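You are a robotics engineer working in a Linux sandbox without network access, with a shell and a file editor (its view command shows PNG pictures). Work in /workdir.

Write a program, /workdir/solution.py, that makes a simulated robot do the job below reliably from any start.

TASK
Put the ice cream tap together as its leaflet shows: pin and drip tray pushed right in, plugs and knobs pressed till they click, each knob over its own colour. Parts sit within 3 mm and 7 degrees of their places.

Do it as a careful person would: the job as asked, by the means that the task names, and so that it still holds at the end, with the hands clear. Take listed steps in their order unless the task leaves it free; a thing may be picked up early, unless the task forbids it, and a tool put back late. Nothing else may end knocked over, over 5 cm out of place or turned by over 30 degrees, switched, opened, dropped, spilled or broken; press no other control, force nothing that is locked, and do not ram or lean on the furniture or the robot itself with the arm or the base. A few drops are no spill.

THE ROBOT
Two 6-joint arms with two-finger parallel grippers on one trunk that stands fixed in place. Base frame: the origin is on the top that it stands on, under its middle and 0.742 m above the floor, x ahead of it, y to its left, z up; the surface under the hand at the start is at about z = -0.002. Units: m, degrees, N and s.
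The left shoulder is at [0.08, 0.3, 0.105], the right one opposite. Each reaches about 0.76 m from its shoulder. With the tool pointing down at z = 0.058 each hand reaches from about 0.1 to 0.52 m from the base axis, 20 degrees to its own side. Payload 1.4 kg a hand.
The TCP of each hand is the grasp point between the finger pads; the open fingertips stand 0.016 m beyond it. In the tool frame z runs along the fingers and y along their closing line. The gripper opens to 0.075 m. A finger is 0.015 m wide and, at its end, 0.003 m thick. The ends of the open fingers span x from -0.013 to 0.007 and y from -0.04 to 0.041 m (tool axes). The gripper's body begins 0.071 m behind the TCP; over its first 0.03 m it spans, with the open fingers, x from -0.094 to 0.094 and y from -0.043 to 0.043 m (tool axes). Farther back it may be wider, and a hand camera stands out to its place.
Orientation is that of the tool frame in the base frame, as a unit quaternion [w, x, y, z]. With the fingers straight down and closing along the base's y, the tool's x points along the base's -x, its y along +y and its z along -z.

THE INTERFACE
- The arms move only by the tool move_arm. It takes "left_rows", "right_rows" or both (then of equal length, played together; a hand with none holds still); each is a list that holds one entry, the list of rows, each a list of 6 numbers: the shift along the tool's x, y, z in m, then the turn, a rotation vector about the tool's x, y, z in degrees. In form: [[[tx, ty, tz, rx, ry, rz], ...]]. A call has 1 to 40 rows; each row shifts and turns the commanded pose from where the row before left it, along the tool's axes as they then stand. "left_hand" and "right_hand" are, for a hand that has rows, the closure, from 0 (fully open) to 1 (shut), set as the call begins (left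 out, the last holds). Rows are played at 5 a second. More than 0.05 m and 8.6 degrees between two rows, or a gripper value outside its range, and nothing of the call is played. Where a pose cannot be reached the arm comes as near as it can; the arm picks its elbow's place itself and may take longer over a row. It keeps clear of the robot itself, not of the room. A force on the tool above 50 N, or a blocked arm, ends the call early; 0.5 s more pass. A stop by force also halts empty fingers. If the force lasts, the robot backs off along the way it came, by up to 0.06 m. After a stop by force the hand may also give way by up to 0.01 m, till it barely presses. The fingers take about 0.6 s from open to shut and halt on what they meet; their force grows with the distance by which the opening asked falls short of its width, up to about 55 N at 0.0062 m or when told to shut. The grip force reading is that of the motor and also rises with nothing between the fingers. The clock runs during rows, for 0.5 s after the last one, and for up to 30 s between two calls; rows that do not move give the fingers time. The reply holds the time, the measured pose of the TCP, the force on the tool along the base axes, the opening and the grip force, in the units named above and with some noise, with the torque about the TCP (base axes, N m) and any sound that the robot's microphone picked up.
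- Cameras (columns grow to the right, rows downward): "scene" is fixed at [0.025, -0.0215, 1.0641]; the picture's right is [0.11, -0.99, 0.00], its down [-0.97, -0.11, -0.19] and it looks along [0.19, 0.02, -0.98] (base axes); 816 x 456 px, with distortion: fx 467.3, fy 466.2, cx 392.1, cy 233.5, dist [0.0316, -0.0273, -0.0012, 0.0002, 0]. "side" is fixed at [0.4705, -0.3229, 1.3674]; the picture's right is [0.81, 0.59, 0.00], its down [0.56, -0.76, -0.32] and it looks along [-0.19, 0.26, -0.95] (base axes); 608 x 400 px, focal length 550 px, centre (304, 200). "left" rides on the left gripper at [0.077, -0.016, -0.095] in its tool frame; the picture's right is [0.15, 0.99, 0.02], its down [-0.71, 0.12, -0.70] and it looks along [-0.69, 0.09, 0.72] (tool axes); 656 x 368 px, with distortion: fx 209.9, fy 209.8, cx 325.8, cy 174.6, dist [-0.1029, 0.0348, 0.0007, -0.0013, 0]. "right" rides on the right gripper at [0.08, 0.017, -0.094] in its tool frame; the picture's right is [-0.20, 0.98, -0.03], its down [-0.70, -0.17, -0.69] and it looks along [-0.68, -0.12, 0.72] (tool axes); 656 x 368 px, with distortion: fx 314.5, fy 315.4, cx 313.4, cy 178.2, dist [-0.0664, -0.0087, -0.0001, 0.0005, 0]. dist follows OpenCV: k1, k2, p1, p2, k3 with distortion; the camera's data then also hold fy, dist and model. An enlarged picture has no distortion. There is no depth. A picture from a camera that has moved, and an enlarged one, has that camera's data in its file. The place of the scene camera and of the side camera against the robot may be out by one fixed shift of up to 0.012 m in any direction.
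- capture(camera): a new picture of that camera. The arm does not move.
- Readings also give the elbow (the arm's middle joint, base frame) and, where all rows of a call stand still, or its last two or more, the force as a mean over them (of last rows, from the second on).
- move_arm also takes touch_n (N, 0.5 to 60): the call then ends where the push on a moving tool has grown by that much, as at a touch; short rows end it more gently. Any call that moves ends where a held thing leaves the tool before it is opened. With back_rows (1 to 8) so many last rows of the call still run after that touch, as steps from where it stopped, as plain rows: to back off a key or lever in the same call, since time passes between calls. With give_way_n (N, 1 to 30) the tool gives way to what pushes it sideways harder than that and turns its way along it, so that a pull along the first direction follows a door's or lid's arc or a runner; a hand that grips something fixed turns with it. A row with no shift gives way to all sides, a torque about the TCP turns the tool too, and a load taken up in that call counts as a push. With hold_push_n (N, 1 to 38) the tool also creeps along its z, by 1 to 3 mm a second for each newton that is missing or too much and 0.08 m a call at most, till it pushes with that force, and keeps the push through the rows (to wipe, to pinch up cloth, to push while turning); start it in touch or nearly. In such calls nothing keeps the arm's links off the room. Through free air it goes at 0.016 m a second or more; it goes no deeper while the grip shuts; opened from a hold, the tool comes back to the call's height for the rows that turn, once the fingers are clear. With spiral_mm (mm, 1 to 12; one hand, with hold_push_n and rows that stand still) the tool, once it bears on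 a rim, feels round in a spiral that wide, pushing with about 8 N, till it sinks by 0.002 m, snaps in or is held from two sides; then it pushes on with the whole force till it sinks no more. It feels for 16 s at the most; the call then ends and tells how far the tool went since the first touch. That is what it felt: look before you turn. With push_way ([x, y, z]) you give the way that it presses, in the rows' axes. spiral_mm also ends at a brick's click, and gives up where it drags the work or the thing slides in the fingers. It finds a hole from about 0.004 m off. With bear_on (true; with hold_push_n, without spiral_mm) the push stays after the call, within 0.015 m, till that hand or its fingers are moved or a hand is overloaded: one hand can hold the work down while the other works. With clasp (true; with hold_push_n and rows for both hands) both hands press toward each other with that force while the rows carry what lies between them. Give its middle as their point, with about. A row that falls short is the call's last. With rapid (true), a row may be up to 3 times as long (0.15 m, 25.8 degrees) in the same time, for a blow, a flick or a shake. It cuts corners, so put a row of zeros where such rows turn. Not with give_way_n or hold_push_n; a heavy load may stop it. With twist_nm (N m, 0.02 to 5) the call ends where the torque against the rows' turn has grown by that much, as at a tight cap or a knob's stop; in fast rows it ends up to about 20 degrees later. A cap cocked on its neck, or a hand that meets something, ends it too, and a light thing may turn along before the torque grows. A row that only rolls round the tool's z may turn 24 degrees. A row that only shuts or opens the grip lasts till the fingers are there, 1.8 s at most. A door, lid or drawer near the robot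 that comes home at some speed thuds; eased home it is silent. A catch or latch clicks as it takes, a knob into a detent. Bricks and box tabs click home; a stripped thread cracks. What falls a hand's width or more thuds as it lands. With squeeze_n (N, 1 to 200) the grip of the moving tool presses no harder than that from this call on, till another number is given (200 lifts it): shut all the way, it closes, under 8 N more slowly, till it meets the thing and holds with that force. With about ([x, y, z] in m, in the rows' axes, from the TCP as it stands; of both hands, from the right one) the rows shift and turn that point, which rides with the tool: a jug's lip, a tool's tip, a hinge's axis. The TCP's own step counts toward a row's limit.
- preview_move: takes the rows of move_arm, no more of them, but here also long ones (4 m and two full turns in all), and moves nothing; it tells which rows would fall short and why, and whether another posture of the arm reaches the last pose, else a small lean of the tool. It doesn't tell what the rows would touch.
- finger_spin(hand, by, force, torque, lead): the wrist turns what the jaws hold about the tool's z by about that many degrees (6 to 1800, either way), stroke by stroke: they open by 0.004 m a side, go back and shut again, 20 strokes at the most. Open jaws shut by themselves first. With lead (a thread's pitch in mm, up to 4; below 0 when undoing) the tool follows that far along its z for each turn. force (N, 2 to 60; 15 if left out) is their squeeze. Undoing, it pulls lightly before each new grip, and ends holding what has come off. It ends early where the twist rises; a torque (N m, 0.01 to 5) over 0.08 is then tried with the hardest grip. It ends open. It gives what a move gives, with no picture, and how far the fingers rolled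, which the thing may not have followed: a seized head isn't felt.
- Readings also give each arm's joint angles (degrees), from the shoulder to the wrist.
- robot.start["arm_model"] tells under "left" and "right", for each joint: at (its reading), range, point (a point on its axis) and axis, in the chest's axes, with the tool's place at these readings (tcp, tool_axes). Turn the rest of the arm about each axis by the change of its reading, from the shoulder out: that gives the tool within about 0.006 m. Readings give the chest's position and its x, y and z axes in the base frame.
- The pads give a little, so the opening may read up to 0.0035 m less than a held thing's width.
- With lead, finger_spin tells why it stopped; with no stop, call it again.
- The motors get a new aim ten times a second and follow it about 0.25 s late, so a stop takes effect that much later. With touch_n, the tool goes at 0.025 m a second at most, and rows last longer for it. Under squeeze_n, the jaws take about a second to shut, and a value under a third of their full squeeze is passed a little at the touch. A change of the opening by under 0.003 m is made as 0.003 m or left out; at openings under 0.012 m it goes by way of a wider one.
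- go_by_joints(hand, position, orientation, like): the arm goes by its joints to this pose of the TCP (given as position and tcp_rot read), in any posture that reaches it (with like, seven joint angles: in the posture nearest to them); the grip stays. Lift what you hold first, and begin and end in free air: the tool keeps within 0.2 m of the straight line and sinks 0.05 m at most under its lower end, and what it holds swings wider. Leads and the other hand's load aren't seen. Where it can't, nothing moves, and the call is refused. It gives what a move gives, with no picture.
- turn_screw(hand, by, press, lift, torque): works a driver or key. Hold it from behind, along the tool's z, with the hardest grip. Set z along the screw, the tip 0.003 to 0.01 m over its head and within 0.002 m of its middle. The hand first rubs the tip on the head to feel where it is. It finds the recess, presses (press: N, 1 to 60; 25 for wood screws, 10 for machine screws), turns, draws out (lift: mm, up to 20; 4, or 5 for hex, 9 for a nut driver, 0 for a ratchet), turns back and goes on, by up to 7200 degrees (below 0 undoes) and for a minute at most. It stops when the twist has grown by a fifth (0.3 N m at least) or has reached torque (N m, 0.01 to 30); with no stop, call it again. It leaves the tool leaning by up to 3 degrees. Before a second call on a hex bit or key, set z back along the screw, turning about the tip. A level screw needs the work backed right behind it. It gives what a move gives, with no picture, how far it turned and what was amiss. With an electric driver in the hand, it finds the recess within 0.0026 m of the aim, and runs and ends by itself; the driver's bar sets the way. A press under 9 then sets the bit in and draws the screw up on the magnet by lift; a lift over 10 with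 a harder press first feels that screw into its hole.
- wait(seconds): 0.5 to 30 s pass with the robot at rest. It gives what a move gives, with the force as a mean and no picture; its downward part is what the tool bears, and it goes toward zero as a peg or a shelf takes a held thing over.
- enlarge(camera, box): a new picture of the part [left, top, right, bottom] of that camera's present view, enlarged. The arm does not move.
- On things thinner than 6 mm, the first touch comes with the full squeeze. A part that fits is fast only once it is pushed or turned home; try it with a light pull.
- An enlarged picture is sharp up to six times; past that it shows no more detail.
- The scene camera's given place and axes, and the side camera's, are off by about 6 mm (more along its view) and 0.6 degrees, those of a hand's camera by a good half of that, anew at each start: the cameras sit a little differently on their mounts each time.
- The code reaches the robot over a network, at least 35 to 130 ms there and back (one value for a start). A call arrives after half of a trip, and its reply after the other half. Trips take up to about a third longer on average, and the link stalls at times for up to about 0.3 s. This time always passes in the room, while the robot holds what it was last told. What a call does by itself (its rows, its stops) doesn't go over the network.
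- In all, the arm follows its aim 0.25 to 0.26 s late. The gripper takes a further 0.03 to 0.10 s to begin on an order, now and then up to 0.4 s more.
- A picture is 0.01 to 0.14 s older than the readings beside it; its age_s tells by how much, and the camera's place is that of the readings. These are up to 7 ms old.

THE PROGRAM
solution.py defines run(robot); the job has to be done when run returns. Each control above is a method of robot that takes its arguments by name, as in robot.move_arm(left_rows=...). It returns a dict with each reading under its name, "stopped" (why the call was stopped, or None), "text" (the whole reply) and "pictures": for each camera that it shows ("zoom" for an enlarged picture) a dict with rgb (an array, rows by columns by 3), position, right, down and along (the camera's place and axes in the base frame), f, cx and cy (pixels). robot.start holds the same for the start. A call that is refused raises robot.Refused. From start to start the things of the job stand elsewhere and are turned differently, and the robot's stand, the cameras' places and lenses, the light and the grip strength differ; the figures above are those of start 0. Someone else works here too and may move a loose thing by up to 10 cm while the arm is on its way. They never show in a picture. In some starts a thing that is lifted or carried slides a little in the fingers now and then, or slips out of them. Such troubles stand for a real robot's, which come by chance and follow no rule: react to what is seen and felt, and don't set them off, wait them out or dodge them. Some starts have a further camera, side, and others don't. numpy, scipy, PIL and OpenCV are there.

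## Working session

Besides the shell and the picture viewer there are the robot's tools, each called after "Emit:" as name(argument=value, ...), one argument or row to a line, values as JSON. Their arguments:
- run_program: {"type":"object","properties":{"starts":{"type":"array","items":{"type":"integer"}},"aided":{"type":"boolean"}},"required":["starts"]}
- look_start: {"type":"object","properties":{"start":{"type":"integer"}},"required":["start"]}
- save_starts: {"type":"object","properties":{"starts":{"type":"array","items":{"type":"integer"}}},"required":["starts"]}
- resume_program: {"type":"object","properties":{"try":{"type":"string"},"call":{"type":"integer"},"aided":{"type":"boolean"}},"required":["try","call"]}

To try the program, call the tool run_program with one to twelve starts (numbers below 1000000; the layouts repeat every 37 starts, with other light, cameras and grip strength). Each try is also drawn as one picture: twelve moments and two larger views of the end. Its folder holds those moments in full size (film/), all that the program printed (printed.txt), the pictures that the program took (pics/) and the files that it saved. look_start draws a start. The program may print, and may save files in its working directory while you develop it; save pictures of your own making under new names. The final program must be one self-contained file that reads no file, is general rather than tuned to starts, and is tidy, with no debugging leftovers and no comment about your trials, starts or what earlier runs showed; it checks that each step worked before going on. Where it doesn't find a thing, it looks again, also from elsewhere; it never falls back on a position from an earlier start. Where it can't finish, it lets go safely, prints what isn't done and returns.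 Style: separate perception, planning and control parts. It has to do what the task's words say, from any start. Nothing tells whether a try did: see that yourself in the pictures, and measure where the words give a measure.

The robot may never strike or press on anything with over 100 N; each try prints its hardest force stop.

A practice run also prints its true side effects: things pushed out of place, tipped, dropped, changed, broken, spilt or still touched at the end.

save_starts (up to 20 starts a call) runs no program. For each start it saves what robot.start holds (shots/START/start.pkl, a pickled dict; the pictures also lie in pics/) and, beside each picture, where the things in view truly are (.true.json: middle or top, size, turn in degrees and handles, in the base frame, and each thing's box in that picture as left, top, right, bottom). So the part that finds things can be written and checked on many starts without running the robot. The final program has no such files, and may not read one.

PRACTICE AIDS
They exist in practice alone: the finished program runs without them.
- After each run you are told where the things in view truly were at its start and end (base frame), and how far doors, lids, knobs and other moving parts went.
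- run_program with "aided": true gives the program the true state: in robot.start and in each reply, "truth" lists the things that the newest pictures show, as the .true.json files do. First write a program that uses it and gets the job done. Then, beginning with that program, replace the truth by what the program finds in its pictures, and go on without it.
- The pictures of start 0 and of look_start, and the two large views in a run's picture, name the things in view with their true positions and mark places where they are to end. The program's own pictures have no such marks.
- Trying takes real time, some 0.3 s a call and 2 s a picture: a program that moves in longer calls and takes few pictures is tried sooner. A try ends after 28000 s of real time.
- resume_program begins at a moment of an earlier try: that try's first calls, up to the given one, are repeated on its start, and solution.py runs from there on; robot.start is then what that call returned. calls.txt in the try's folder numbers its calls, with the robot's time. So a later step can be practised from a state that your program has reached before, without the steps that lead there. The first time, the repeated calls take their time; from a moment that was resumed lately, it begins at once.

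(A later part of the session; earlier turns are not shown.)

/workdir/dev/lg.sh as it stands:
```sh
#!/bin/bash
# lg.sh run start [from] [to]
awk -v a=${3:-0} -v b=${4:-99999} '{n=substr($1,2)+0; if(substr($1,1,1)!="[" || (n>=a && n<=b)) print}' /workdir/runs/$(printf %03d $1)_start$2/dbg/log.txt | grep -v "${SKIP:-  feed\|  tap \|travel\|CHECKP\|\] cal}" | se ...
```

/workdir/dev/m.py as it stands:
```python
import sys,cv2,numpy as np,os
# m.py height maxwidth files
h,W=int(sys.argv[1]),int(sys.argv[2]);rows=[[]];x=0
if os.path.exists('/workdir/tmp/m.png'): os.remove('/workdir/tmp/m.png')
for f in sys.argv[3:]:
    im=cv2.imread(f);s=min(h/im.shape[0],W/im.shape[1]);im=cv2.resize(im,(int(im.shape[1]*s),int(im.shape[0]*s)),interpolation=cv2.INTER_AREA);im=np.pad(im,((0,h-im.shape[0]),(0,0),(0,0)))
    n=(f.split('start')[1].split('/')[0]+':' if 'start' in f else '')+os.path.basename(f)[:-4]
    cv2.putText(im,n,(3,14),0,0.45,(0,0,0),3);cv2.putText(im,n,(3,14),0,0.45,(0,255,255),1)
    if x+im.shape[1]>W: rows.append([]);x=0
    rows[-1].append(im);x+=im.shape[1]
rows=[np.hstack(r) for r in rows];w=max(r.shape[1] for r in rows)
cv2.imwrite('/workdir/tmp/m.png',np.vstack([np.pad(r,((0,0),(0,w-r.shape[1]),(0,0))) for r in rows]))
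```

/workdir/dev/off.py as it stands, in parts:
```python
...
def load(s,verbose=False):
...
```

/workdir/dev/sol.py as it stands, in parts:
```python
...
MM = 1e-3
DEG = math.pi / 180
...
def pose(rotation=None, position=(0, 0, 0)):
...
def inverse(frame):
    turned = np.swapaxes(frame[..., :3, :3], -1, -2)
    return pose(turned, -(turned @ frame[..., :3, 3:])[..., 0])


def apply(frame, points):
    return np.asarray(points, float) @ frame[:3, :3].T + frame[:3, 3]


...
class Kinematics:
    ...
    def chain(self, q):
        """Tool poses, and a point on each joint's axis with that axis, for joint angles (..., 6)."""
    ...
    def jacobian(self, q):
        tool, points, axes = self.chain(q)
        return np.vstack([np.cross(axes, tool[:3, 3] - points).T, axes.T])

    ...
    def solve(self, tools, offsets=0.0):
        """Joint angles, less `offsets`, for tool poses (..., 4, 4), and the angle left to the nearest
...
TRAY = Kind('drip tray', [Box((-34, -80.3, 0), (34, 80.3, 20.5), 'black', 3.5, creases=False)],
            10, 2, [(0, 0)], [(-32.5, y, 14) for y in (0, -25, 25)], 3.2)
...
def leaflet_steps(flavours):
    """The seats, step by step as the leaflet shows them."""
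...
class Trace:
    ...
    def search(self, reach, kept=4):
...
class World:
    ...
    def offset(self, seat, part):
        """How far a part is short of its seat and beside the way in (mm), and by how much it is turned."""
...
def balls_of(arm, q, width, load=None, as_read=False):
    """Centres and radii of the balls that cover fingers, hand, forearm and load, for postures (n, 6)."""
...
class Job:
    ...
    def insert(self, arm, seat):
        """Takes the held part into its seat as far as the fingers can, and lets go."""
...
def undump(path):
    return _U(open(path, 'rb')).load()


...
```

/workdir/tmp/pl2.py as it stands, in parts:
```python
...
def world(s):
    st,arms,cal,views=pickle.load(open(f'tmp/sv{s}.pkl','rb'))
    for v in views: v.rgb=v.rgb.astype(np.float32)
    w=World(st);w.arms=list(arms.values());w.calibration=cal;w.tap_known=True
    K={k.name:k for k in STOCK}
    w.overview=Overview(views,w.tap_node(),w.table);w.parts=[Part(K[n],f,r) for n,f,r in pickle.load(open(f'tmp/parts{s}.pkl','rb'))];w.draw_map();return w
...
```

View /workdir/tmp/m.png

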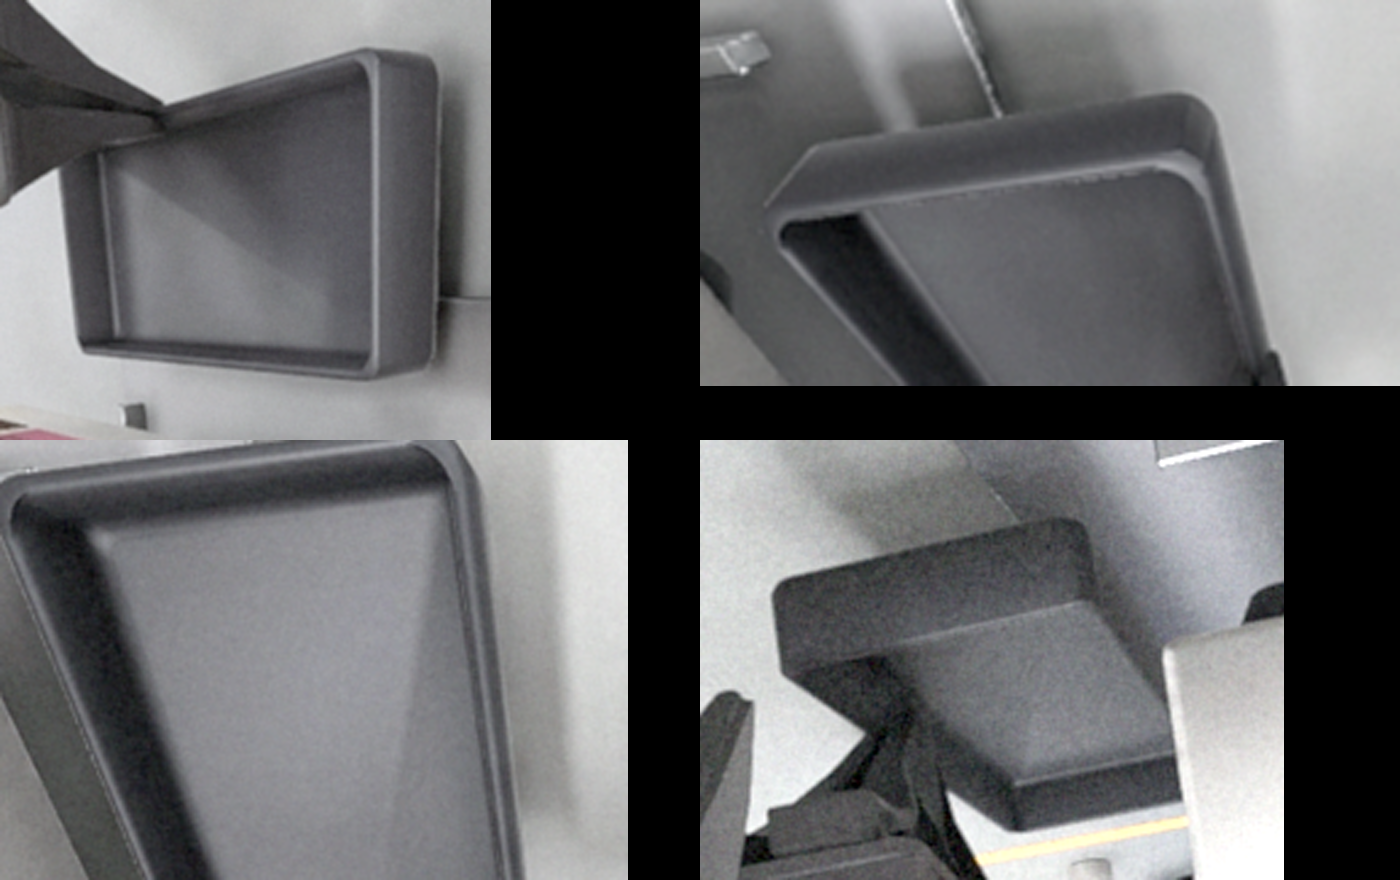

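```bash
cd /workdir && dev/lg.sh 23 56 1140 1250 | grep -v settled; dev/lg.sh 23 56 1391 1432 | grep -v settled; SKIP="  tap" dev/lg.sh 23 56 1418 1429 | grep feed; python3 dev/m.py 400 1500 runs/023_start56/dbg/{1429,1510}_held.jpg
```

```text
[1198 1942s] stock [('valve', 0.75), ('valve', 0.73), ('valve', 0.7), ('plug', 0.76), ('plug', 0.73), ('vanil', 0.6), ('berry', 0.63), ('cocoa', 0.81), ('pin', 0.62), ('l
[1198 1942s] transfer drip tray [-43. 0. 8.] right 0.9 lean 30 None
[1201 1955s] recognise drip tray 0.8 1.0 [0.178 -0.169 0.011] (0.76, ([-1.4, -0.3, 1.3, -0.2, -0.5, -179.9]))
[1209 1965s] picked drip tray miss 0.2 width 2.0
[1212 1968s] held 0.64 109 [0.3 -0.1 1.2 -0.2 -0.3 -0.2] [80. 94. 111. 10. 2. 7. -71.]
[1218 1988s] held 0.55 143 [-0.1 0.2 -0.4 -0.2 -0. 0.3] [131. 131. 121. -2. 61. -26. -9.]
[1218 1988s] offset [64.458 6.304 0.21 ]
[1226 1997s] held 0.55 138 [-0.1 0.1 -0.1 -0.2 0.2 0. ] [122. 126. 93. -0. 50. -15. -11.]
[1226 1997s] offset [54.553 2.723 0.138]
[1237 2022s] held 0.52 137 [0.5 0.1 -0.3 0.1 0. 0.1] [101. 99. 109. 32. -1. 55. -27.]
[1237 2022s] offset [53.104 6.51 1.439]
[1240 2026s] held 0.5 139 [0.1 -0. 0.1 -0. 0.1 -0. ] [102. 100. 84. 40. 10. 65. -37.]
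[1240 2026s] offset [54.917 6.864 1.501]
[1245 2031s] held 0.52 137 [-0. 0. -0.1 -0.1 -0. 0. ] [110. 114. 96. 48. -17. -13. -29.]
[1245 2031s] offset [54.214 2.089 0.183]
[1391 2311s] stock [('valve', 0.75), ('valve', 0.73), ('valve', 0.7), ('plug', 0.76), ('plug', 0.73), ('vanil', 0.6), ('berry', 0.63), ('cocoa', 0.81), ('pin', 0.62), ('l
[1391 2311s] transfer drip tray [-43. 0. 8.] right 1.6 lean 20 None
[1394 2323s] recognise drip tray 0.83 1.0 [0.152 0.067 0.012] (0.8, ([1.1, 0.4, 1.9, -0.1, 0.2, -0.1]))
[1401 2333s] picked drip tray miss 0.3 width 2.0
[1404 2336s] held 0.79 74 [-0.5 0.1 -0.2 0.2 0. 0.3] [120. 134.]
[1410 2355s] held 0.61 155 [0.9 -0.4 -0.2 -0.1 -0.8 -0.4] [178. 177.]
[1410 2355s] offset [64.436 8.504 0.546]
[1417 2362s] held 0.66 169 [0. -0.2 -0. 0. 0. -0. ] [231. 230.]
[1417 2362s] offset [54.644 2.278 0.237]
[1429 2383s] held 0.65 176 [0.1 0.1 -0.1 0.1 -0.1 0.1] [230. 236.]
[1429 2383s] offset [53.425 3.015 1.017]
[1432 2385s] held 0.61 164 [-0.1 -0.5 0.4 -0. -0.1 -0.1] [188. 185.]
[1432 2385s] offset [57.403 3.68 1.053]
[1418 2364s] feed 2.0 reached 1.6 push 3.7 behind -0.3 [0.5 -0. -0.1 0.2 0.3 0. ]
[1420 2366s] feed 4.1 reached 2.6 push 4.7 behind 1.1 [-0.8 0. -0.5 -0.2 -0.2 0.2]
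[1422 2373s] feed 6.1 reached 1.0 push 5.5 behind 6.8 STIR [-2.1 0. -1.8 -1.1 -0.4 1.3]
[1423 2374s] feed 8.7 reached 3.8 push 0.2 behind 8.5 [-0.6 0. -1.1 0. -0.1 -0. ]
[1425 2380s] feed 12.8 reached 2.5 push 6.5 behind 14.4 STIR [-1.5 0. -1.3 -0.7 -0.2 1.3]
[1426 2381s] feed 12.8 reached 4.5 push 2.9 behind 14.7 [-0.8 0. -0.8 -0.3 -0.1 0.1]
```

View /workdir/tmp/m.png

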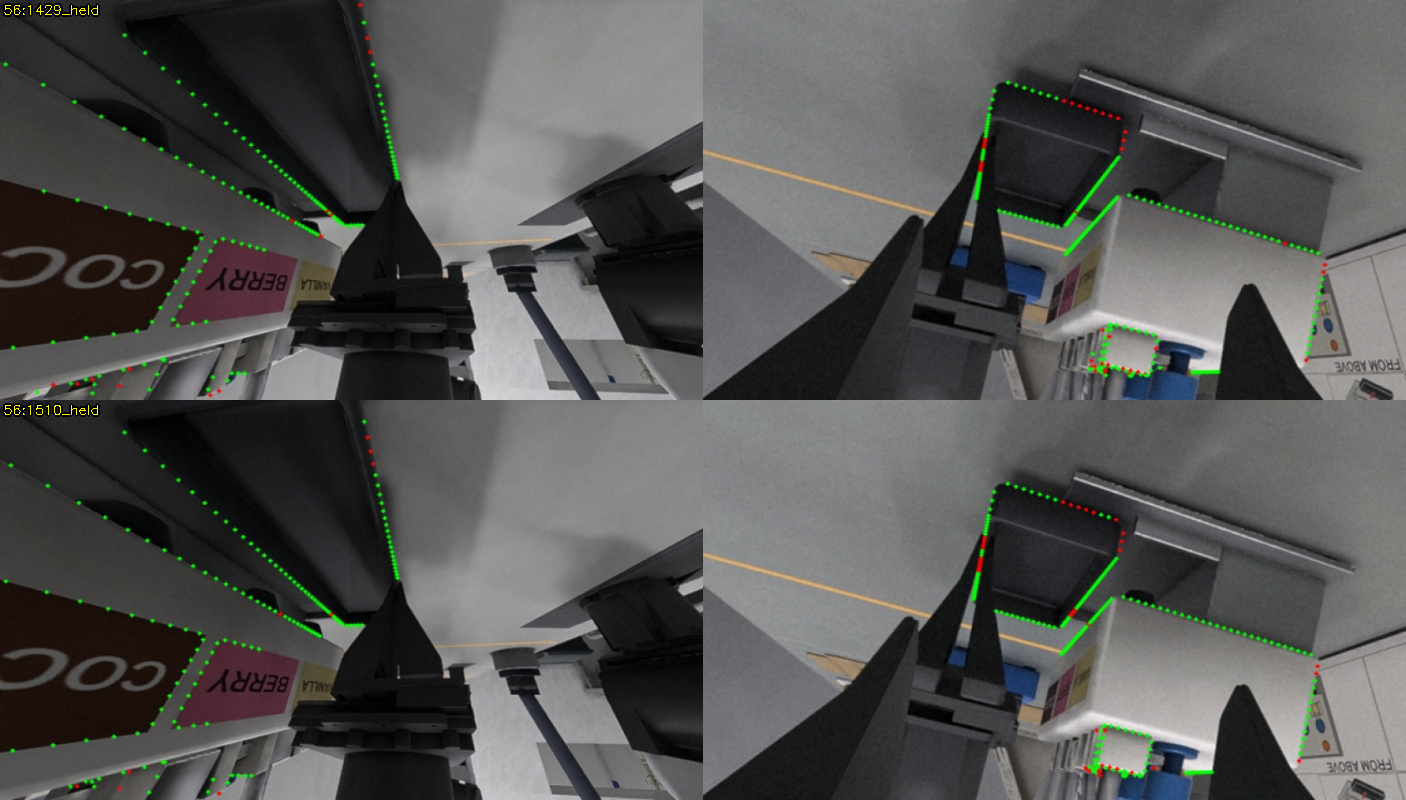

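```bash
cd /workdir && cat > dev/t_tr6.py <<'EOF'
import sys,glob
sys.path.insert(0,'/workdir/dev')
from sol import *
import sol
for d in sorted(glob.glob('runs/0%s_start*'%sys.argv[1])):
  rows=[]
  for p in sorted(glob.glob(d+'/dbg/*_watch_held.pkl'))[::-1]:
    w,a,k=undump(p)
    views,slack=a; arm=views[0].arm; part=arm.held
    if part.kind is not TRAY: break
    seat=leaflet_steps(w.flavours)[-1][0]
    o=w.offset(seat,part)
    T=inverse(w.calibration.tap)@arm.tool
    rows.append((os.path.basename(p)[:4],slack,o,T,arm.hand,arm.q,(inverse(w.calibration.tap)@part.frame)[:3,3]/MM/w.scale))
  rows=rows[::-1]; groups=[]
  for r in rows:
    if r[1]==1: groups.append([])
    if groups and r[2][1]<12: groups[-1].append(r)
  for g in groups:
    if not g: continue
    r=min(g,key=lambda r:r[2][0]); T=r[3]
    print(d[5:].ljust(12),r[0],r[4][0],'s%.2f'%w.scale,'n',len(g),'short %.1f'%r[2][0],'yz',(r[6][1:]-[0,8]).round(1),'gap %.1f'%(-T[0,3]/MM-60*w.scale),'y%+.0f'%T[0,1],'tcp',(T[1:3,3]/MM).round(),'z',T[:3,2].round(2),(r[5]/DEG).round().astype(int))
EOF
(python3 dev/t_tr6.py 22 > tmp/a.txt &  python3 dev/t_tr6.py 23 > tmp/b.txt; wait); cat tmp/a.txt tmp/b.txt | sed 's/  */ /g; s/\[ /[/g'; ls runs/023_start56/film
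```

```text
022_start11 1008 r s0.96 n 4 short 42.0 yz [1.8 2.2] gap 55.2 y-1 tcp [-28. 32.] z [0. 0.17 -0.99] [46 14 20 49 10 -58]
022_start12 1132 r s1.02 n 3 short 40.9 yz [2.5 2.7] gap 58.3 y-1 tcp [-2. 36.] z [0. 0.15 -0.99] [46 19 14 56 6 -53]
022_start13 0998 r s0.98 n 3 short 42.0 yz [0.6 2.4] gap 56.9 y-1 tcp [-2. 33.] z [-0. 0.16 -0.99] [47 10 26 49 6 -32]
022_start14 1305 r s0.96 n 3 short 39.0 yz [1.3 3. ] gap 52.3 y-1 tcp [2. 35.] z [-0.01 -0.03 -1. ] [41 10 25 53 -2 -56]
022_start2 0926 r s0.99 n 3 short 41.1 yz [1.2 1.6] gap 56.3 y-1 tcp [1. 35.] z [0. -0.02 -1. ] [56 23 9 60 2 -30]
022_start4 1191 l s0.97 n 3 short 41.8 yz [0.1 2.1] gap 56.3 y+1 tcp [1. 32.] z [-0.01 0.02 -1. ] [-59 29 0 57 -1 25]
022_start5 0928 r s0.95 n 6 short 44.7 yz [2.6 4. ] gap 57.7 y-1 tcp [-21. 35.] z [-0.01 -0.03 -1. ] [48 24 6 64 0 -57]
022_start7 1056 r s1.08 n 3 short 40.5 yz [1.2 1.9] gap 60.6 y-1 tcp [28. 36.] z [0.01 -0.02 -1. ] [46 15 19 56 0 -53]
022_start8 0910 l s0.98 n 3 short 41.1 yz [-0.7 1.7] gap 57.2 y+1 tcp [25. 33.] z [-0. 0.01 -1. ] [-57 23 10 60 -3 26]
022_start9 1087 l s1.00 n 3 short 41.1 yz [-0.8 2.3] gap 57.1 y+1 tcp [29. 32.] z [0.01 -0.5 -0.87] [-44 10 28 32 -20 38]
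023_start15 0935 r s1.02 n 3 short 42.0 yz [0.2 2.5] gap 59.4 y-1 tcp [25. 35.] z [-0. -0.03 -1. ] [59 29 1 62 0 -23]
023_start16 0903 r s0.93 n 3 short 41.2 yz [0.2 1.9] gap 52.5 y-1 tcp [-24. 32.] z [0. -0.02 -1. ] [58 19 14 55 1 -26]
023_start17 0999 r s0.92 n 3 short 40.2 yz [1.9 3.3] gap 51.9 y-1 tcp [-2. 34.] z [0.01 0.18 -0.98] [43 4 33 47 6 -58]
023_start18 0995 r s0.99 n 2 short 54.7 yz [0.1 2.7] gap 70.5 y-1 tcp [-24. 40.] z [0. 0.15 -0.99] [55 13 20 50 6 -41]
023_start18 1003 r s0.99 n 1 short 64.8 yz [-0.4 8.1] gap 80.8 y-1 tcp [-7. 44.] z [-0. 0.15 -0.99] [58 14 18 51 6 -38]
023_start18 1111 r s0.99 n 3 short 41.2 yz [-0.5 1.9] gap 56.4 y-1 tcp [-7. 32.] z [0.01 0.65 -0.76] [43 1 42 18 32 -46]
023_start3 1133 r s1.00 n 3 short 40.6 yz [1.5 1.5] gap 56.4 y-1 tcp [-24. 34.] z [-0. -0.01 -1. ] [48 21 12 59 -1 -29]
023_start37 0861 r s0.98 n 3 short 40.7 yz [1.3 2.7] gap 55.5 y-1 tcp [-26. 35.] z [0. -0.01 -1. ] [56 26 4 61 0 -42]
023_start38 0996 l s1.00 n 3 short 41.0 yz [-1. 2.5] gap 56.4 y+1 tcp [-28. 36.] z [-0.01 0.03 -1. ] [-57 29 0 58 -1 26]
023_start43 1110 r s0.98 n 16 short 37.2 yz [5.4 3.4] gap 51.7 y-1 tcp [3. 36.] z [0.02 -0.03 -1. ] [51 23 9 56 -1 -51]
023_start43 1289 r s0.98 n 3 short 40.6 yz [0.5 1.9] gap 54.6 y+1 tcp [-25. 34.] z [-0. 0.32 -0.95] [23 8 34 42 19 103]
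023_start46 1006 l s1.00 n 3 short 40.3 yz [-1. 2.3] gap 55.6 y+1 tcp [27. 33.] z [0. -0.51 -0.86] [-44 11 27 32 -21 38]
023_start47 0971 r s1.04 n 3 short 39.8 yz [1.1 1.3] gap 57.7 y-1 tcp [27. 35.] z [-0.01 -0.03 -1. ] [54 25 6 61 0 -30]
023_start51 1211 r s0.96 n 3 short 42.1 yz [1.2 2.3] gap 55.3 y-1 tcp [0. 33.] z [-0. -0.01 -1. ] [41 9 27 52 -1 -57]
023_start56 1060 r s1.02 n 16 short 52.5 yz [-0.1 1.5] gap 69.4 y-1 tcp [6. 34.] z [-0. -0.22 -0.98] [4 -4 43 48 -12 -93]
023_start56 1319 r s1.02 n 16 short 49.7 yz [-0.4 3. ] gap 68.8 y+1 tcp [30. 36.] z [-0.01 -0.49 -0.87] [2 -5 40 49 -28 83]
023_start56 1473 r s1.02 n 16 short 49.2 yz [1.2 2.6] gap 67.7 y-1 tcp [25. 34.] z [-0.01 0.33 -0.94] [-12 1 33 60 19 -110]
00_0s.png
01_51s.png
02_106s.png
03_235s.png
04_370s.png
05_583s.png
06_844s.png
07_1048s.png
08_1299s.png
09_1692s.png
10_2086s.png
11_2543s.png
```

```bash
cd /workdir && python3 - <<'EOF'
import re
def show(run,a,b,hand):
    for l in open(f'runs/{run}/dbg/calls.txt'):
        n=int(l.split()[0])
        if a<=n<=b and 'move_arm' in l[:20]:
            g=lambda k: re.search(hand+'_'+k+r': (\[[^\]]*\])',l).group(1)
            print(n,g('position'),g('force'),g('torque'))
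show('023_start56',1411,1431,'right'); print(); show('023_start56',1033,1053,'right')
EOF
python3 dev/m.py 440 1500 runs/023_start56/film/{09,10}*.png
```

```text
1411 [0.2984, -0.3453, 0.0395] [1.8, -1.8, -0.7] [0.05, 0.06, 0.01]
1412 [0.3042, -0.3419, 0.0405] [-1.8, -0.2, -0.6] [0.04, -0.01, 0.05]
1413 [0.3067, -0.3425, 0.0374] [-2.2, 0.7, -0.6] [0.01, 0.06, 0.05]
1414 [0.3087, -0.3435, 0.034] [-2.6, 0.8, -0.3] [0.01, 0.05, 0.03]
1415 [0.3088, -0.3431, 0.0343] [1.0, 0.1, -0.9] [-0.03, 0.09, -0.04]
1418 [0.3109, -0.3427, 0.0339] [-2.6, -1.0, -0.8] [0.01, 0.04, -0.01]
1419 [0.3109, -0.3416, 0.0345] [-4.3, 0.1, -0.8] [0.0, 0.07, 0.0]
1420 [0.3117, -0.3414, 0.0347] [-3.8, 0.8, 0.0] [0.02, 0.07, -0.01]
1421 [0.3121, -0.3414, 0.0349] [-5.0, 0.8, 0.1] [0.03, 0.11, 0.01]
1422 [0.31, -0.341, 0.0361] [-4.5, -0.3, 0.1] [0.09, 0.21, -0.02]
1423 [0.3129, -0.3418, 0.0354] [0.8, 0.0, 0.2] [0.09, 0.23, -0.07]
1424 [0.3133, -0.3413, 0.0349] [-6.8, -0.2, -0.6] [0.1, 0.19, 0.02]
1425 [0.3114, -0.3412, 0.0355] [-5.6, 0.3, -0.2] [0.08, 0.34, 0.0]
1426 [0.3134, -0.3414, 0.035] [-1.9, -0.2, 3.2] [0.11, 0.37, -0.03]
1427 [0.3104, -0.3414, 0.0359] [-1.6, -1.0, 0.2] [0.02, 0.08, 0.0]
1430 [0.3058, -0.3413, 0.0368] [2.6, -0.2, -0.3] [-0.01, 0.05, -0.02]

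1033 [0.2956, -0.3646, 0.0401] [0.4, -0.9, 0.5] [0.03, 0.1, 0.03]
1034 [0.2952, -0.3629, 0.0402] [-1.8, -2.5, -0.9] [0.04, 0.02, 0.01]
1035 [0.299, -0.3628, 0.0423] [-1.0, 1.2, -2.9] [-0.02, -0.04, -0.05]
1036 [0.3063, -0.361, 0.0419] [-1.4, 0.0, -1.4] [0.01, 0.05, 0.03]
1037 [0.3103, -0.3612, 0.0384] [-0.4, -0.4, 1.1] [0.0, 0.05, 0.02]
1038 [0.3083, -0.3617, 0.0347] [-1.2, 0.4, 0.8] [0.06, -0.01, 0.02]
1039 [0.3089, -0.3608, 0.0349] [-3.6, -1.3, -1.0] [0.09, 0.02, 0.05]
1040 [0.3087, -0.361, 0.0357] [0.8, -1.3, -2.5] [0.04, -0.03, 0.06]
1043 [0.309, -0.3609, 0.0353] [-2.3, -0.3, -0.9] [0.03, 0.02, -0.03]
1044 [0.3103, -0.3606, 0.0354] [-1.7, -0.2, 0.0] [0.04, 0.03, 0.03]
1045 [0.3118, -0.3606, 0.0357] [-4.7, -0.7, -0.4] [0.02, 0.04, 0.02]
1046 [0.3115, -0.3605, 0.0362] [-3.7, -2.5, 0.3] [0.05, 0.06, 0.0]
1047 [0.3101, -0.3593, 0.0367] [-3.6, -2.1, 0.5] [0.05, 0.17, -0.02]
1048 [0.3118, -0.3606, 0.0356] [-2.2, 0.4, 2.5] [0.02, 0.18, 0.01]
1049 [0.3127, -0.3596, 0.0355] [-6.3, -1.6, 1.2] [0.03, 0.18, 0.04]
1050 [0.3134, -0.3595, 0.0358] [-5.7, -0.9, 0.6] [0.03, 0.17, -0.02]
1051 [0.3148, -0.3598, 0.0361] [-7.2, -0.7, 0.6] [-0.03, 0.24, 0.0]
1052 [0.3096, -0.3607, 0.0373] [-0.9, -0.7, 0.8] [-0.05, 0.15, -0.01]
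```

View /workdir/tmp/m.png

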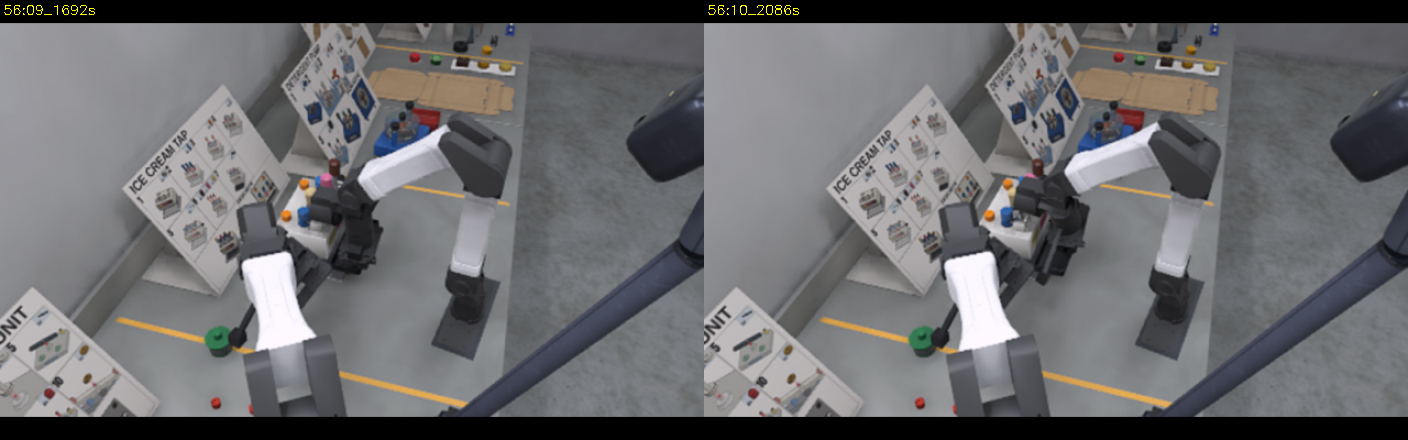

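```bash
cd /workdir && cat > dev/t_tq.py <<'EOF'
import sys,glob,re
sys.path.insert(0,'/workdir/dev')
from sol import *
run,a,b,hand=sys.argv[1],int(sys.argv[2]),int(sys.argv[3]),sys.argv[4]
job=undump(sorted(glob.glob(f'runs/{run}/dbg/*_ck.pkl'))[0]); arm=[x for x in job.world.arms if x.hand==hand][0]
for l in open(f'runs/{run}/dbg/calls.txt'):
    n=int(l.split()[0])
    if a<=n<=b and 'move_arm' in l[:20]:
        g=lambda k: np.array(eval(re.search(hand+'_'+k+r': (\[[^\]]*\])',l).group(1)))
        w,x,y,z=g('tcp_rot'); T=pose(Rotation.from_quat([x,y,z,w]).as_matrix(),g('position'))
        q=arm.kinematics.solve(T)[0]
        print(n,(q/DEG).round(1),g('force'),g('torque'),(arm.kinematics.jacobian(q).T@np.r_[g('force'),g('torque')]).round(2))
EOF
python3 dev/t_tq.py 023_start56 1412 1430 right| sed 's/  */ /g; s/\[ /[/g'; grep -n "^class\|^def\|^    def\|^[A-Z]" src/h_planning.py; sed -n 1,135p src/h_planning.py
```

```text
1412 [-12.9 -1.2 34.1 61.9 18.5 -110.4] [-1.8 -0.2 -0.6] [0.04 -0.01 0.05] [-0.07 0.25 0.7 0.42 -0.08 0.03]
1413 [-13. -0.3 34. 61.2 18.6 -110.2] [-2.2 0.7 -0.6] [0.01 0.06 0.05] [0.13 0.35 0.96 0.62 0.01 0.07]
1414 [-13.1 0.6 34. 60.5 18.7 -110.4] [-2.6 0.8 -0.3] [0.01 0.05 0.03] [0.12 0.31 1.03 0.71 0.02 0.1 ]
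1415 [-13. 0.5 34. 60.6 18.7 -110.4] [1. 0.1 -0.9] [-0.03 0.09 -0.04] [0.03 0.22 -0.03 -0.16 -0. 0.02]
1418 [-12.8 0.6 34. 60. 18.6 -110.1] [-2.6 -1. -0.8] [0.01 0.04 -0.01] [-0.37 0.39 1. 0.6 -0.28 0.14]
1419 [-12.7 1. 33.5 60.6 18.9 -110. ] [-4.3 0.1 -0.8] [0. 0.07 0. ] [-0.15 0.55 1.66 1.1 -0.18 0.21]
1420 [-12.7 1.1 33.3 60.7 18.9 -109.9] [-3.8 0.8 0. ] [0.02 0.07 -0.01] [0.03 0.34 1.37 1.02 -0.01 0.2 ]
1421 [-12.7 1.4 33. 60.9 19. -110.1] [-5. 0.8 0.1] [0.03 0.11 0.01] [0. 0.44 1.78 1.35 -0.06 0.24]
1422 [-12.5 1.7 32.4 62. 18.8 -109.1] [-4.5 -0.3 0.1] [0.09 0.21 -0.02] [-0.28 0.5 1.64 1.29 -0.18 0.29]
1423 [-12.7 1.1 33.1 60.6 18.9 -110.2] [0.8 0. 0.2] [0.09 0.23 -0.07] [-0.04 0.14 -0.06 0.05 0.08 0.11]
1424 [-12.4 1.4 33. 60.6 18.8 -109.5] [-6.8 -0.2 -0.6] [0.1 0.19 0.02] [-0.31 0.81 2.55 1.82 -0.25 0.34]
1425 [-12.5 1.6 32.6 61.3 18.8 -108.8] [-5.6 0.3 -0.2] [0.08 0.34 0. ] [-0.16 0.78 2.24 1.7 -0.16 0.36]
1426 [-12.5 1.5 32.8 60.8 18.8 -109.9] [-1.9 -0.2 3.2] [0.11 0.37 -0.03] [-0.16 -0.24 0.26 0.85 -0.03 0.23]
1427 [-12.7 1.3 32.8 61.5 18.8 -109.8] [-1.6 -1. 0.2] [0.02 0.08 0. ] [-0.32 0.13 0.48 0.41 -0.22 0.1 ]
1430 [-12.8 0.4 33.5 61.9 18.8 -109.9] [2.6 -0.2 -0.3] [-0.01 0.05 -0.02] [0.04 -0.06 -0.74 -0.59 0.05 -0.08]
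8:FINGER_BALLS = MM * np.array(
14:HAND_BALLS = MM * np.array(
18:POLE = np.array([(0.024, 0, 0), (-0.27, 0, 0.7)])
19:CRUISE_HEIGHT, CRUISE_GAP, WIDE_OPEN = 0.10, 20 * MM, 0.075
20:PARK = np.array([25, -25, 0, 75, 0, 0]) * DEG
23:def balls_of(arm, q, width, load=None, as_read=False):
36:def self_gaps(arm, q, centres, radii):
47:def load_of(arm, scale):
51:def distance_to_line(points, start, end):
57:def joint_path(postures, step=1.5 * DEG):
63:class Space:
69:    def __init__(self, world, without=None, leeway=0.0):
81:    def feared(world):
86:    def beside(self, arm, postures, load):
97:    def gaps(self, arm, q, width, load=None, floor=0.0):
112:    def from_other_arm(self, arm, q, load):
122:    def costs(self, arm, tools, width, load=None):
142:    def cruising_gaps(self, arm, q, width, load):
147:    def climb(self, arm, q, width, load):
165:    def route(self, arm, start, goal, width, load=None):
199:def plan_looks(space, arm, points, blockers, dislike, distances=(0.2, 0.25, 0.32, 0.42)):
227:def plan_peek(space, arm, hover, points, width):
241:def unlike(sights_so_far, dip=45 * DEG):
243:    def dislike(sights):
249:def grasps_of(kind, scale):
259:def backed_off(tools, distance):
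265:HOVER, ROOMY = 0.04, 10 * MM
268:def table_costs(space, arm, tools, width):
277:STANDOFF = 15
280:def seat_costs(world, space, arm, seat, grasps):
298:def plan_seating(world, arm, seat):
308:def stopovers(world, space, kind, count=6):
327:def plan_put_down(world, arm, frames):
342:class Transfer:
346:    def __init__(self, cost, part, seat, arm, grasp, stopover, width, margin=ROOMY):
351:def plan_rescue(world, part, seat):
380:def plan_transfers(world, seats, detour):
392:    def best_transfers():
414:FINGERTIPS = MM * corners((-5.9, -2.7, 16), (7, 2.7, 16))[::2]
417:def plan_push(world, part, point, way, length):
from g_world import *

# ======================================================================================
# Planning: free space and ways through it
# ======================================================================================

# Balls (x, y, z, radius) in the tool's frame that cover a finger, with y from its pad, and the hand.
FINGER_BALLS = MM * np.array(
    [(4, 1.4, 13, 3), (-4, 1.4, 13, 3), (-6.5, 1.7, 11, 3), (4, 2, 7, 3), (-11, 2, 6, 3)]
    + [(x, 2.5, 0, 5.5) for x in (2, -6, -14)] + [(x, 4, -10, 5.5) for x in (2, -10, -22)]
    + [(x, 7, -22, 9) for x in (0, -15, -30)] + [(x, 10, -34, 9) for x in (0, -20, -43)]
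    + [(x, 13, -47, 14) for x in (-4, -30, -56)] + [(x, 14, -64, 21) for x in (-9, -44, -78)]
    + [(-18, 3, -5, 5.5), (-28, 5, -16, 5.5), (-37, 8.5, -28, 9), (-50, 11, -40, 9)])
HAND_BALLS = MM * np.array(
    [(x, y, -80, 21) for x in (-11, -46, -82) for y in (-32, 0, 32)]
    + [(-44, 0, z, 38) for z in (-120, -150, -185)] + [(-85, y, -104, 21) for y in (-14, 14)]
    + [(15, 0, -122, 21), (48, 0, -117, 21)])
POLE = np.array([(0.024, 0, 0), (-0.27, 0, 0.7)])
CRUISE_HEIGHT, CRUISE_GAP, WIDE_OPEN = 0.10, 20 * MM, 0.075
PARK = np.array([25, -25, 0, 75, 0, 0]) * DEG


def balls_of(arm, q, width, load=None, as_read=False):
    """Centres and radii of the balls that cover fingers, hand, forearm and load, for postures (n, 6)."""
    errors = arm.errors * (not as_read)
    camera = np.append(apply(arm.bracket, -12 * MM * EZ), 21 * MM)
    finger = FINGER_BALLS + [0, width / 2, 0, 0]
    held = np.zeros((0, 4)) if load is None else np.column_stack([load, np.full(len(load), 3 * MM)])
    hand = np.vstack([finger, finger * [1, -1, 1, 1], HAND_BALLS, camera, held])
    tool, joints, _ = arm.kinematics.chain(q + arm.bend(q, errors))
    links = [joints[:, 4]] + [joints[:, 3] + share * (joints[:, 2] - joints[:, 3]) for share in (0, 0.25, 0.5, 0.75, 1)]
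    centres = np.concatenate([apply_each(tool, hand[:, :3]), np.stack(links, 1)], 1)
    return apply(arm.foot(errors), centres), np.append(hand[:, 3], [55 * MM] * 6)


def self_gaps(arm, q, centres, radii):
    """The least gap from these balls to the arm's own upper arm, both arms' feet, the other's shoulder and the camera pole."""
    base, joints = arm.kinematics.base, arm.kinematics.chain(q)[1]
    upper = distance_to_line(centres[:, :-6], joints[:, 1:2], joints[:, 2:3]) - 0.044 - radii[:-6]
    beyond_feet = np.abs(np.stack([centres[..., 0], np.abs(centres[..., 1]), centres[..., 2]], -1) - np.abs(base) * [1, 1, 0])
    fixed = np.min([np.linalg.norm(np.maximum(beyond_feet - FOOT, 0), axis=-1) - 0.003,
                    distance_to_line(centres, base * [1, -1, 1], base * [1, -1, 2.5]) - 0.11,
                    distance_to_line(centres, *POLE) - 0.038], 0)
    return np.minimum(upper.min(1), (fixed - radii).min(1))


def load_of(arm, scale):
    return apply(arm.held.in_hand, arm.held.kind.cover * scale * MM) if arm.held else None


def distance_to_line(points, start, end):
    run = end - start
    share = np.clip(((points - start) * run).sum(-1, keepdims=True) / (run * run).sum(-1, keepdims=True), 0, 1)
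    return np.linalg.norm(points - start - share * run, axis=-1)


def joint_path(postures, step=1.5 * DEG):
    """Postures in even, small steps along straight legs in joint space."""
    legs = [np.linspace(a, b, int(norm(b - a) / step) + 2)[1:] for a, b in zip(postures, postures[1:])]
    return np.vstack([postures[:1]] + legs)


class Space:
    """Tells how far an arm is from the things on the table, from itself and from the other arm.
    The gaps err on the safe side; `leeway` takes so much of that back."""

    FAR = 35 * MM

    def __init__(self, world, without=None, leeway=0.0):
        self.table, self.heights, self.leeway, self.mishaps = world.table, world.heights(without), leeway, world.mishaps
        if world.overview is None and world.tap_known:
            self.heights = np.maximum(self.heights, self.feared(world))
        cells = np.argwhere(self.heights > 0)
        tops = self.heights[tuple(cells.T)]
        counts = np.maximum((tops - cv2.erode(self.heights, disc(1))[tuple(cells.T)]) / CELL, 1).astype(int)
        depths = np.arange(counts.sum()) - np.repeat(np.cumsum(counts) - counts, counts)
        skin = np.repeat(place_of(cells, self.table) + EZ * tops[:, None], counts, 0) - EZ * CELL * depths[:, None]
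        self.tree, self.balls, self.closeness = cKDTree(skin, balanced_tree=False), [], 0.0

    @staticmethod
    def feared(world):
        """Heights to keep above while there is no map: a leaflet may lean beside the tap or behind it."""
        x, y, _ = apply(inverse(world.calibration.tap), place_of(np.moveaxis(np.indices(MAP_SHAPE), 0, -1), 0)).T
        return np.clip(2.2 * (x - np.where(np.abs(y) < 0.13, 0.09, -0.04)), 0, LEAFLET_HEIGHT).T * (x.T < 0.26)

    def beside(self, arm, postures, load):
        """This space with the other arm in it, in all these postures: as it is, and as it reads."""
        space = copy.copy(self)
        space.balls = []
        for as_read in (False, True):
            centres, radii = balls_of(arm, np.array(postures), WIDE_OPEN, None if as_read else load, as_read)
            upper = arm.kinematics.base + np.linspace(0, 0.8, 5)[:, None] * (centres[:, -1:] - arm.kinematics.base)
            centres, radii = np.concatenate([centres, upper], 1), np.append(radii, radii[-5:])
            space.balls.append((centres.reshape(-1, 3), np.tile(radii, len(centres))))
        return space

    def gaps(self, arm, q, width, load=None, floor=0.0):
        """The least gap for each of the postures (n, 6). Fingertips may come close to the table."""
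        centres, radii = balls_of(arm, q, width, load)
        heights = centres[..., 2] - self.table
        gaps = (heights - radii - floor) * np.where((radii < 6 * MM) & (floor == 0), 3, 1)
        gaps[heights < self.heights[cell_of(centres)]] = -0.01
        read = balls_of(arm, q, WIDE_OPEN, as_read=True)
        own = np.minimum(self_gaps(arm, q, centres, radii) + 5 * MM, self_gaps(arm, q, *read)) + self.leeway
        least = np.minimum(gaps.min(1), own).clip(max=self.FAR)
        for radius in np.unique(radii)[::-1]:
            live = least > 0
            near = self.tree.query(centres[live][:, radii == radius], distance_upper_bound=radius + self.FAR, eps=0.05)[0]
            least[live] = np.minimum(least[live], near.min(1) - radius + min(self.leeway, radius / 2))
        return np.minimum(least, self.from_other_arm(arm, q, load)) if self.balls else least

    def from_other_arm(self, arm, q, load):
        """The robot itself keeps the arms well apart by their readings."""
        gaps = []
        for as_read, (others, sizes) in enumerate(self.balls):
            centres, radii = balls_of(arm, q, WIDE_OPEN, None if as_read else load, as_read)
            near = np.min([cKDTree(others[sizes == size]).query(centres, distance_upper_bound=size + 0.14)[0] - size
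                           for size in np.unique(sizes)], 0)
            gaps.append((near - radii).min(1) - (0.042 if as_read else 0.012))
        return np.min(gaps, 0) + self.closeness

    def costs(self, arm, tools, width, load=None):
        """How awkward it is to go through each series of tool poses (poses, ..., 4, 4); inf where impossible.
        Postures like those in which the present step has already failed count as awkward."""
        flat = tools.reshape(len(tools), -1, 4, 4)
        costs = np.full(flat.shape[1], np.inf)
        extremes = np.array([(-0.095, 0, -0.05), (0, 0.05, -0.07), (0, -0.05, -0.07), arm.bracket[:3, 3]])
        live = np.flatnonzero((flat[..., 2, :3] @ extremes.T + flat[..., 2, 3:]).min((0, 2)) > self.table)
        q, room = arm.joints_for(flat[:, live], 1)
        room = np.minimum(room, 80 * DEG - np.abs(q[..., 4])).min(0)
        live, q, room = live[room > 2 * DEG], q[:, room > 2 * DEG], room[room > 2 * DEG]
        if len(live):
            gap = np.full(len(live), np.inf)
            for postures in q:
                gap[gap > 0] = np.minimum(gap[gap > 0], self.gaps(arm, postures[gap > 0], width, load))
```

```bash
cd /workdir && python3 - <<'EOF'
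import cv2,numpy as np
a=[cv2.imread(f'runs/023_start56/film/{n}.png') for n in ('09_1692s','10_2086s')]
print(a[0].shape)
h,w=a[0].shape[:2]
cv2.imwrite('tmp/m.png',np.hstack([cv2.resize((255*(i[int(.28*h):int(.7*h),int(.38*w):int(.6*w)]/255.)**.7).astype(np.uint8),(600,640),interpolation=cv2.INTER_CUBIC) for i in a]))
EOF
```

```text
(400, 640, 3)
```

View /workdir/tmp/m.png

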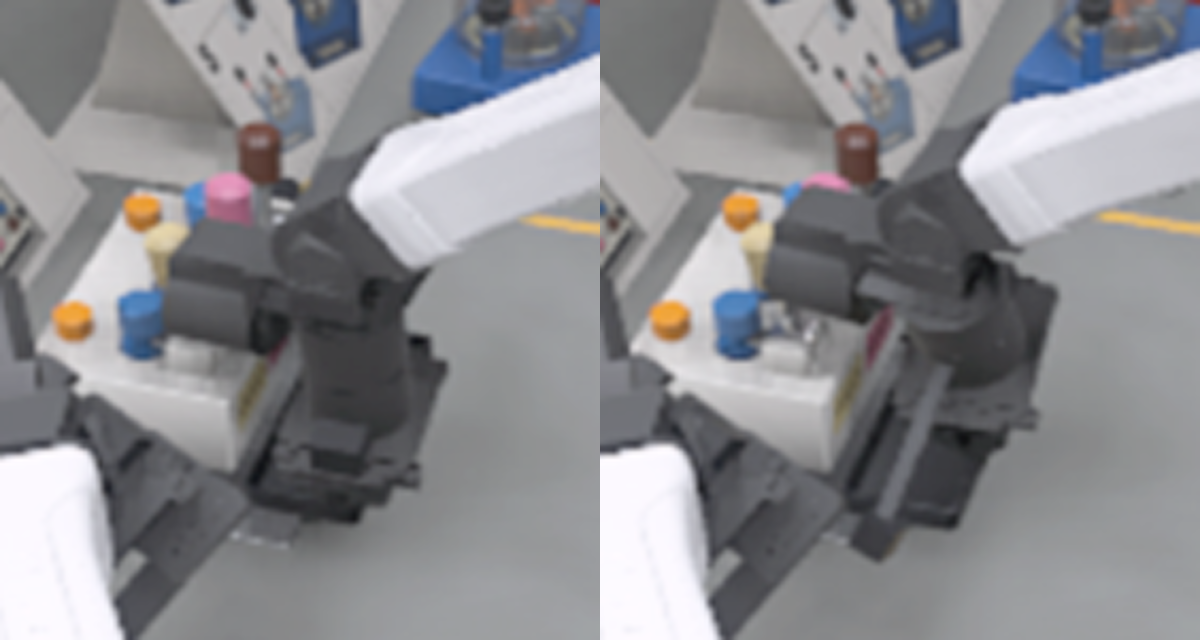

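```bash
cd /workdir && grep -n "class Kinematics" -A62 src/a_geometry.py | sed -n 1,48p; cat > dev/t_balls.py <<'EOF'
import sys,glob,re,pickle
sys.path.insert(0,'/workdir/dev')
from sol import *
st=pickle.load(open('shots/0/start.pkl','rb'))
w=World(st); ims=[]
for cam,arm in (('scene',w.arms[0]),('side',w.arms[0])):
    p=st['pictures'][cam]; im=np.ascontiguousarray(p['rgb'][...,::-1]).astype(np.uint8); Z=4
    im=cv2.resize((255*(im/255.)**.6).astype(np.uint8),None,fx=Z,fy=Z,interpolation=cv2.INTER_CUBIC)
    R=np.array([p['right'],p['down'],p['along']])
    c,r=balls_of(arm,arm.q[None],0.075); c=c[0]
    l=(c-p['position'])@R.T; px=(l[:,:2]/l[:,2:]*p['f']+[p['cx'],p['cy']])*Z
    for a,b,d in zip(px,r,l[:,2]):
        if b>0.03: cv2.circle(im,tuple(a.astype(int)),int(b/d*p['f']*Z),(0,255,0),1,cv2.LINE_AA)
    m=px[-6].astype(int); im=cv2.copyMakeBorder(im,400,400,400,400,0)
    ims.append(im[m[1]+100:m[1]+700,m[0]+100:m[0]+700])
    tool,j,ax=arm.kinematics.chain(arm.q[None]); print(apply(inverse(tool[0]),j[0]).round(3), ax[0].round(2))
cv2.imwrite('tmp/m.png',np.hstack(ims))
EOF
python3 dev/t_balls.py | head -12
```

```text
136:class Kinematics:
137-    """One arm in closed form. Zero angles: upper arm up, forearm and fingers ahead."""
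138-
139-    USED, ZERO = [0, 1, 3, 4, 5, 6], np.array([0, 0, 90, 0, 90, 0.0])
140-
141-    def __init__(self, model, chest):
142-        used, zero = self.USED, self.ZERO
143-        points = np.array(model['point'], float)[used] + chest
144-        axes = unit(np.array(model['axis'], float)[used])
145-        tcp = np.array(model['tcp'], float) + chest
146-        for j, change in enumerate((zero - np.array(model['at'])[used]) * DEG):
147-            turn = rot(axes[j] * change)
148-            points[j + 1:] = (points[j + 1:] - points[j]) @ turn.T + points[j]
149-            axes[j + 1:] = axes[j + 1:] @ turn.T
150-            tcp = turn @ (tcp - points[j]) + points[j]
151-        self.signs = np.sign(axes[range(6), [2, 1, 1, 1, 2, 0]])
152-        ends = (np.array(model['range'], float)[used] - zero[:, None]) * self.signs[:, None] * DEG
153-        self.low, self.high = ends.min(1), ends.max(1)
154-        self.base = np.array([points[0, 0], points[0, 1], points[1, 2]])
155-        self.shoulder = points[1, 0] - points[0, 0]
156-        self.upper = points[2, 2] - points[1, 2]
157-        self.fore = (points[3] - points[2]) * [1, 0, 1]
158-        self.wrist = points[4, 0] - points[3, 0]
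159-        self.grip = np.array([points[5, 2] - tcp[2], 0, tcp[0] - points[4, 0]])
160-
161-    def chain(self, q):
162-        """Tool poses, and a point on each joint's axis with that axis, for joint angles (..., 6)."""
163-        q = np.asarray(q, float)
164-        r1 = rot_about(2, q[..., 0])
165-        r2 = r1 @ rot_about(1, q[..., 1])
166-        r3 = r2 @ rot_about(1, q[..., 2])
167-        r4 = r3 @ rot_about(1, q[..., 3])
168-        r5 = r4 @ rot_about(2, q[..., 4])
169-        tool = r5 @ rot_about(0, q[..., 5]) @ rot_about(1, math.pi / 2)
170-        p2 = self.base + r1[..., 0] * self.shoulder
171-        p3 = p2 + r2[..., 2] * self.upper
172-        p4 = p3 + r3 @ self.fore
173-        p5 = p4 + r4[..., 0] * self.wrist
174-        points = np.stack([np.broadcast_to(self.base, p2.shape), p2, p3, p4, p5, p5], -2)
175-        axes = np.stack([r1[..., 2], r1[..., 1], r1[..., 1], r1[..., 1], r4[..., 2], r5[..., 0]], -2)
176-        return pose(tool, p5 + tool @ self.grip), points, axes
177-
178-    def forward(self, q):
179-        return self.chain(q)[0]
180-
181-    def jacobian(self, q):
182-        tool, points, axes = self.chain(q)
183-        return np.vstack([np.cross(axes, tool[:3, 3] - points).T, axes.T])
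[[ 0.335  0.005  0.02 ]
 [ 0.315  0.004  0.02 ]
 [ 0.208  0.002 -0.222]
 [-0.044 -0.001 -0.24 ]
 [-0.044  0.    -0.166]
 [-0.044  0.    -0.166]] [[ 0.    0.    1.  ]
 [ 0.01  1.    0.  ]
 [ 0.01  1.    0.  ]
 [ 0.01  1.    0.  ]
 [ 1.   -0.01 -0.01]
 [-0.01 -0.01 -1.  ]]
[[ 0.335  0.005  0.02 ]
```

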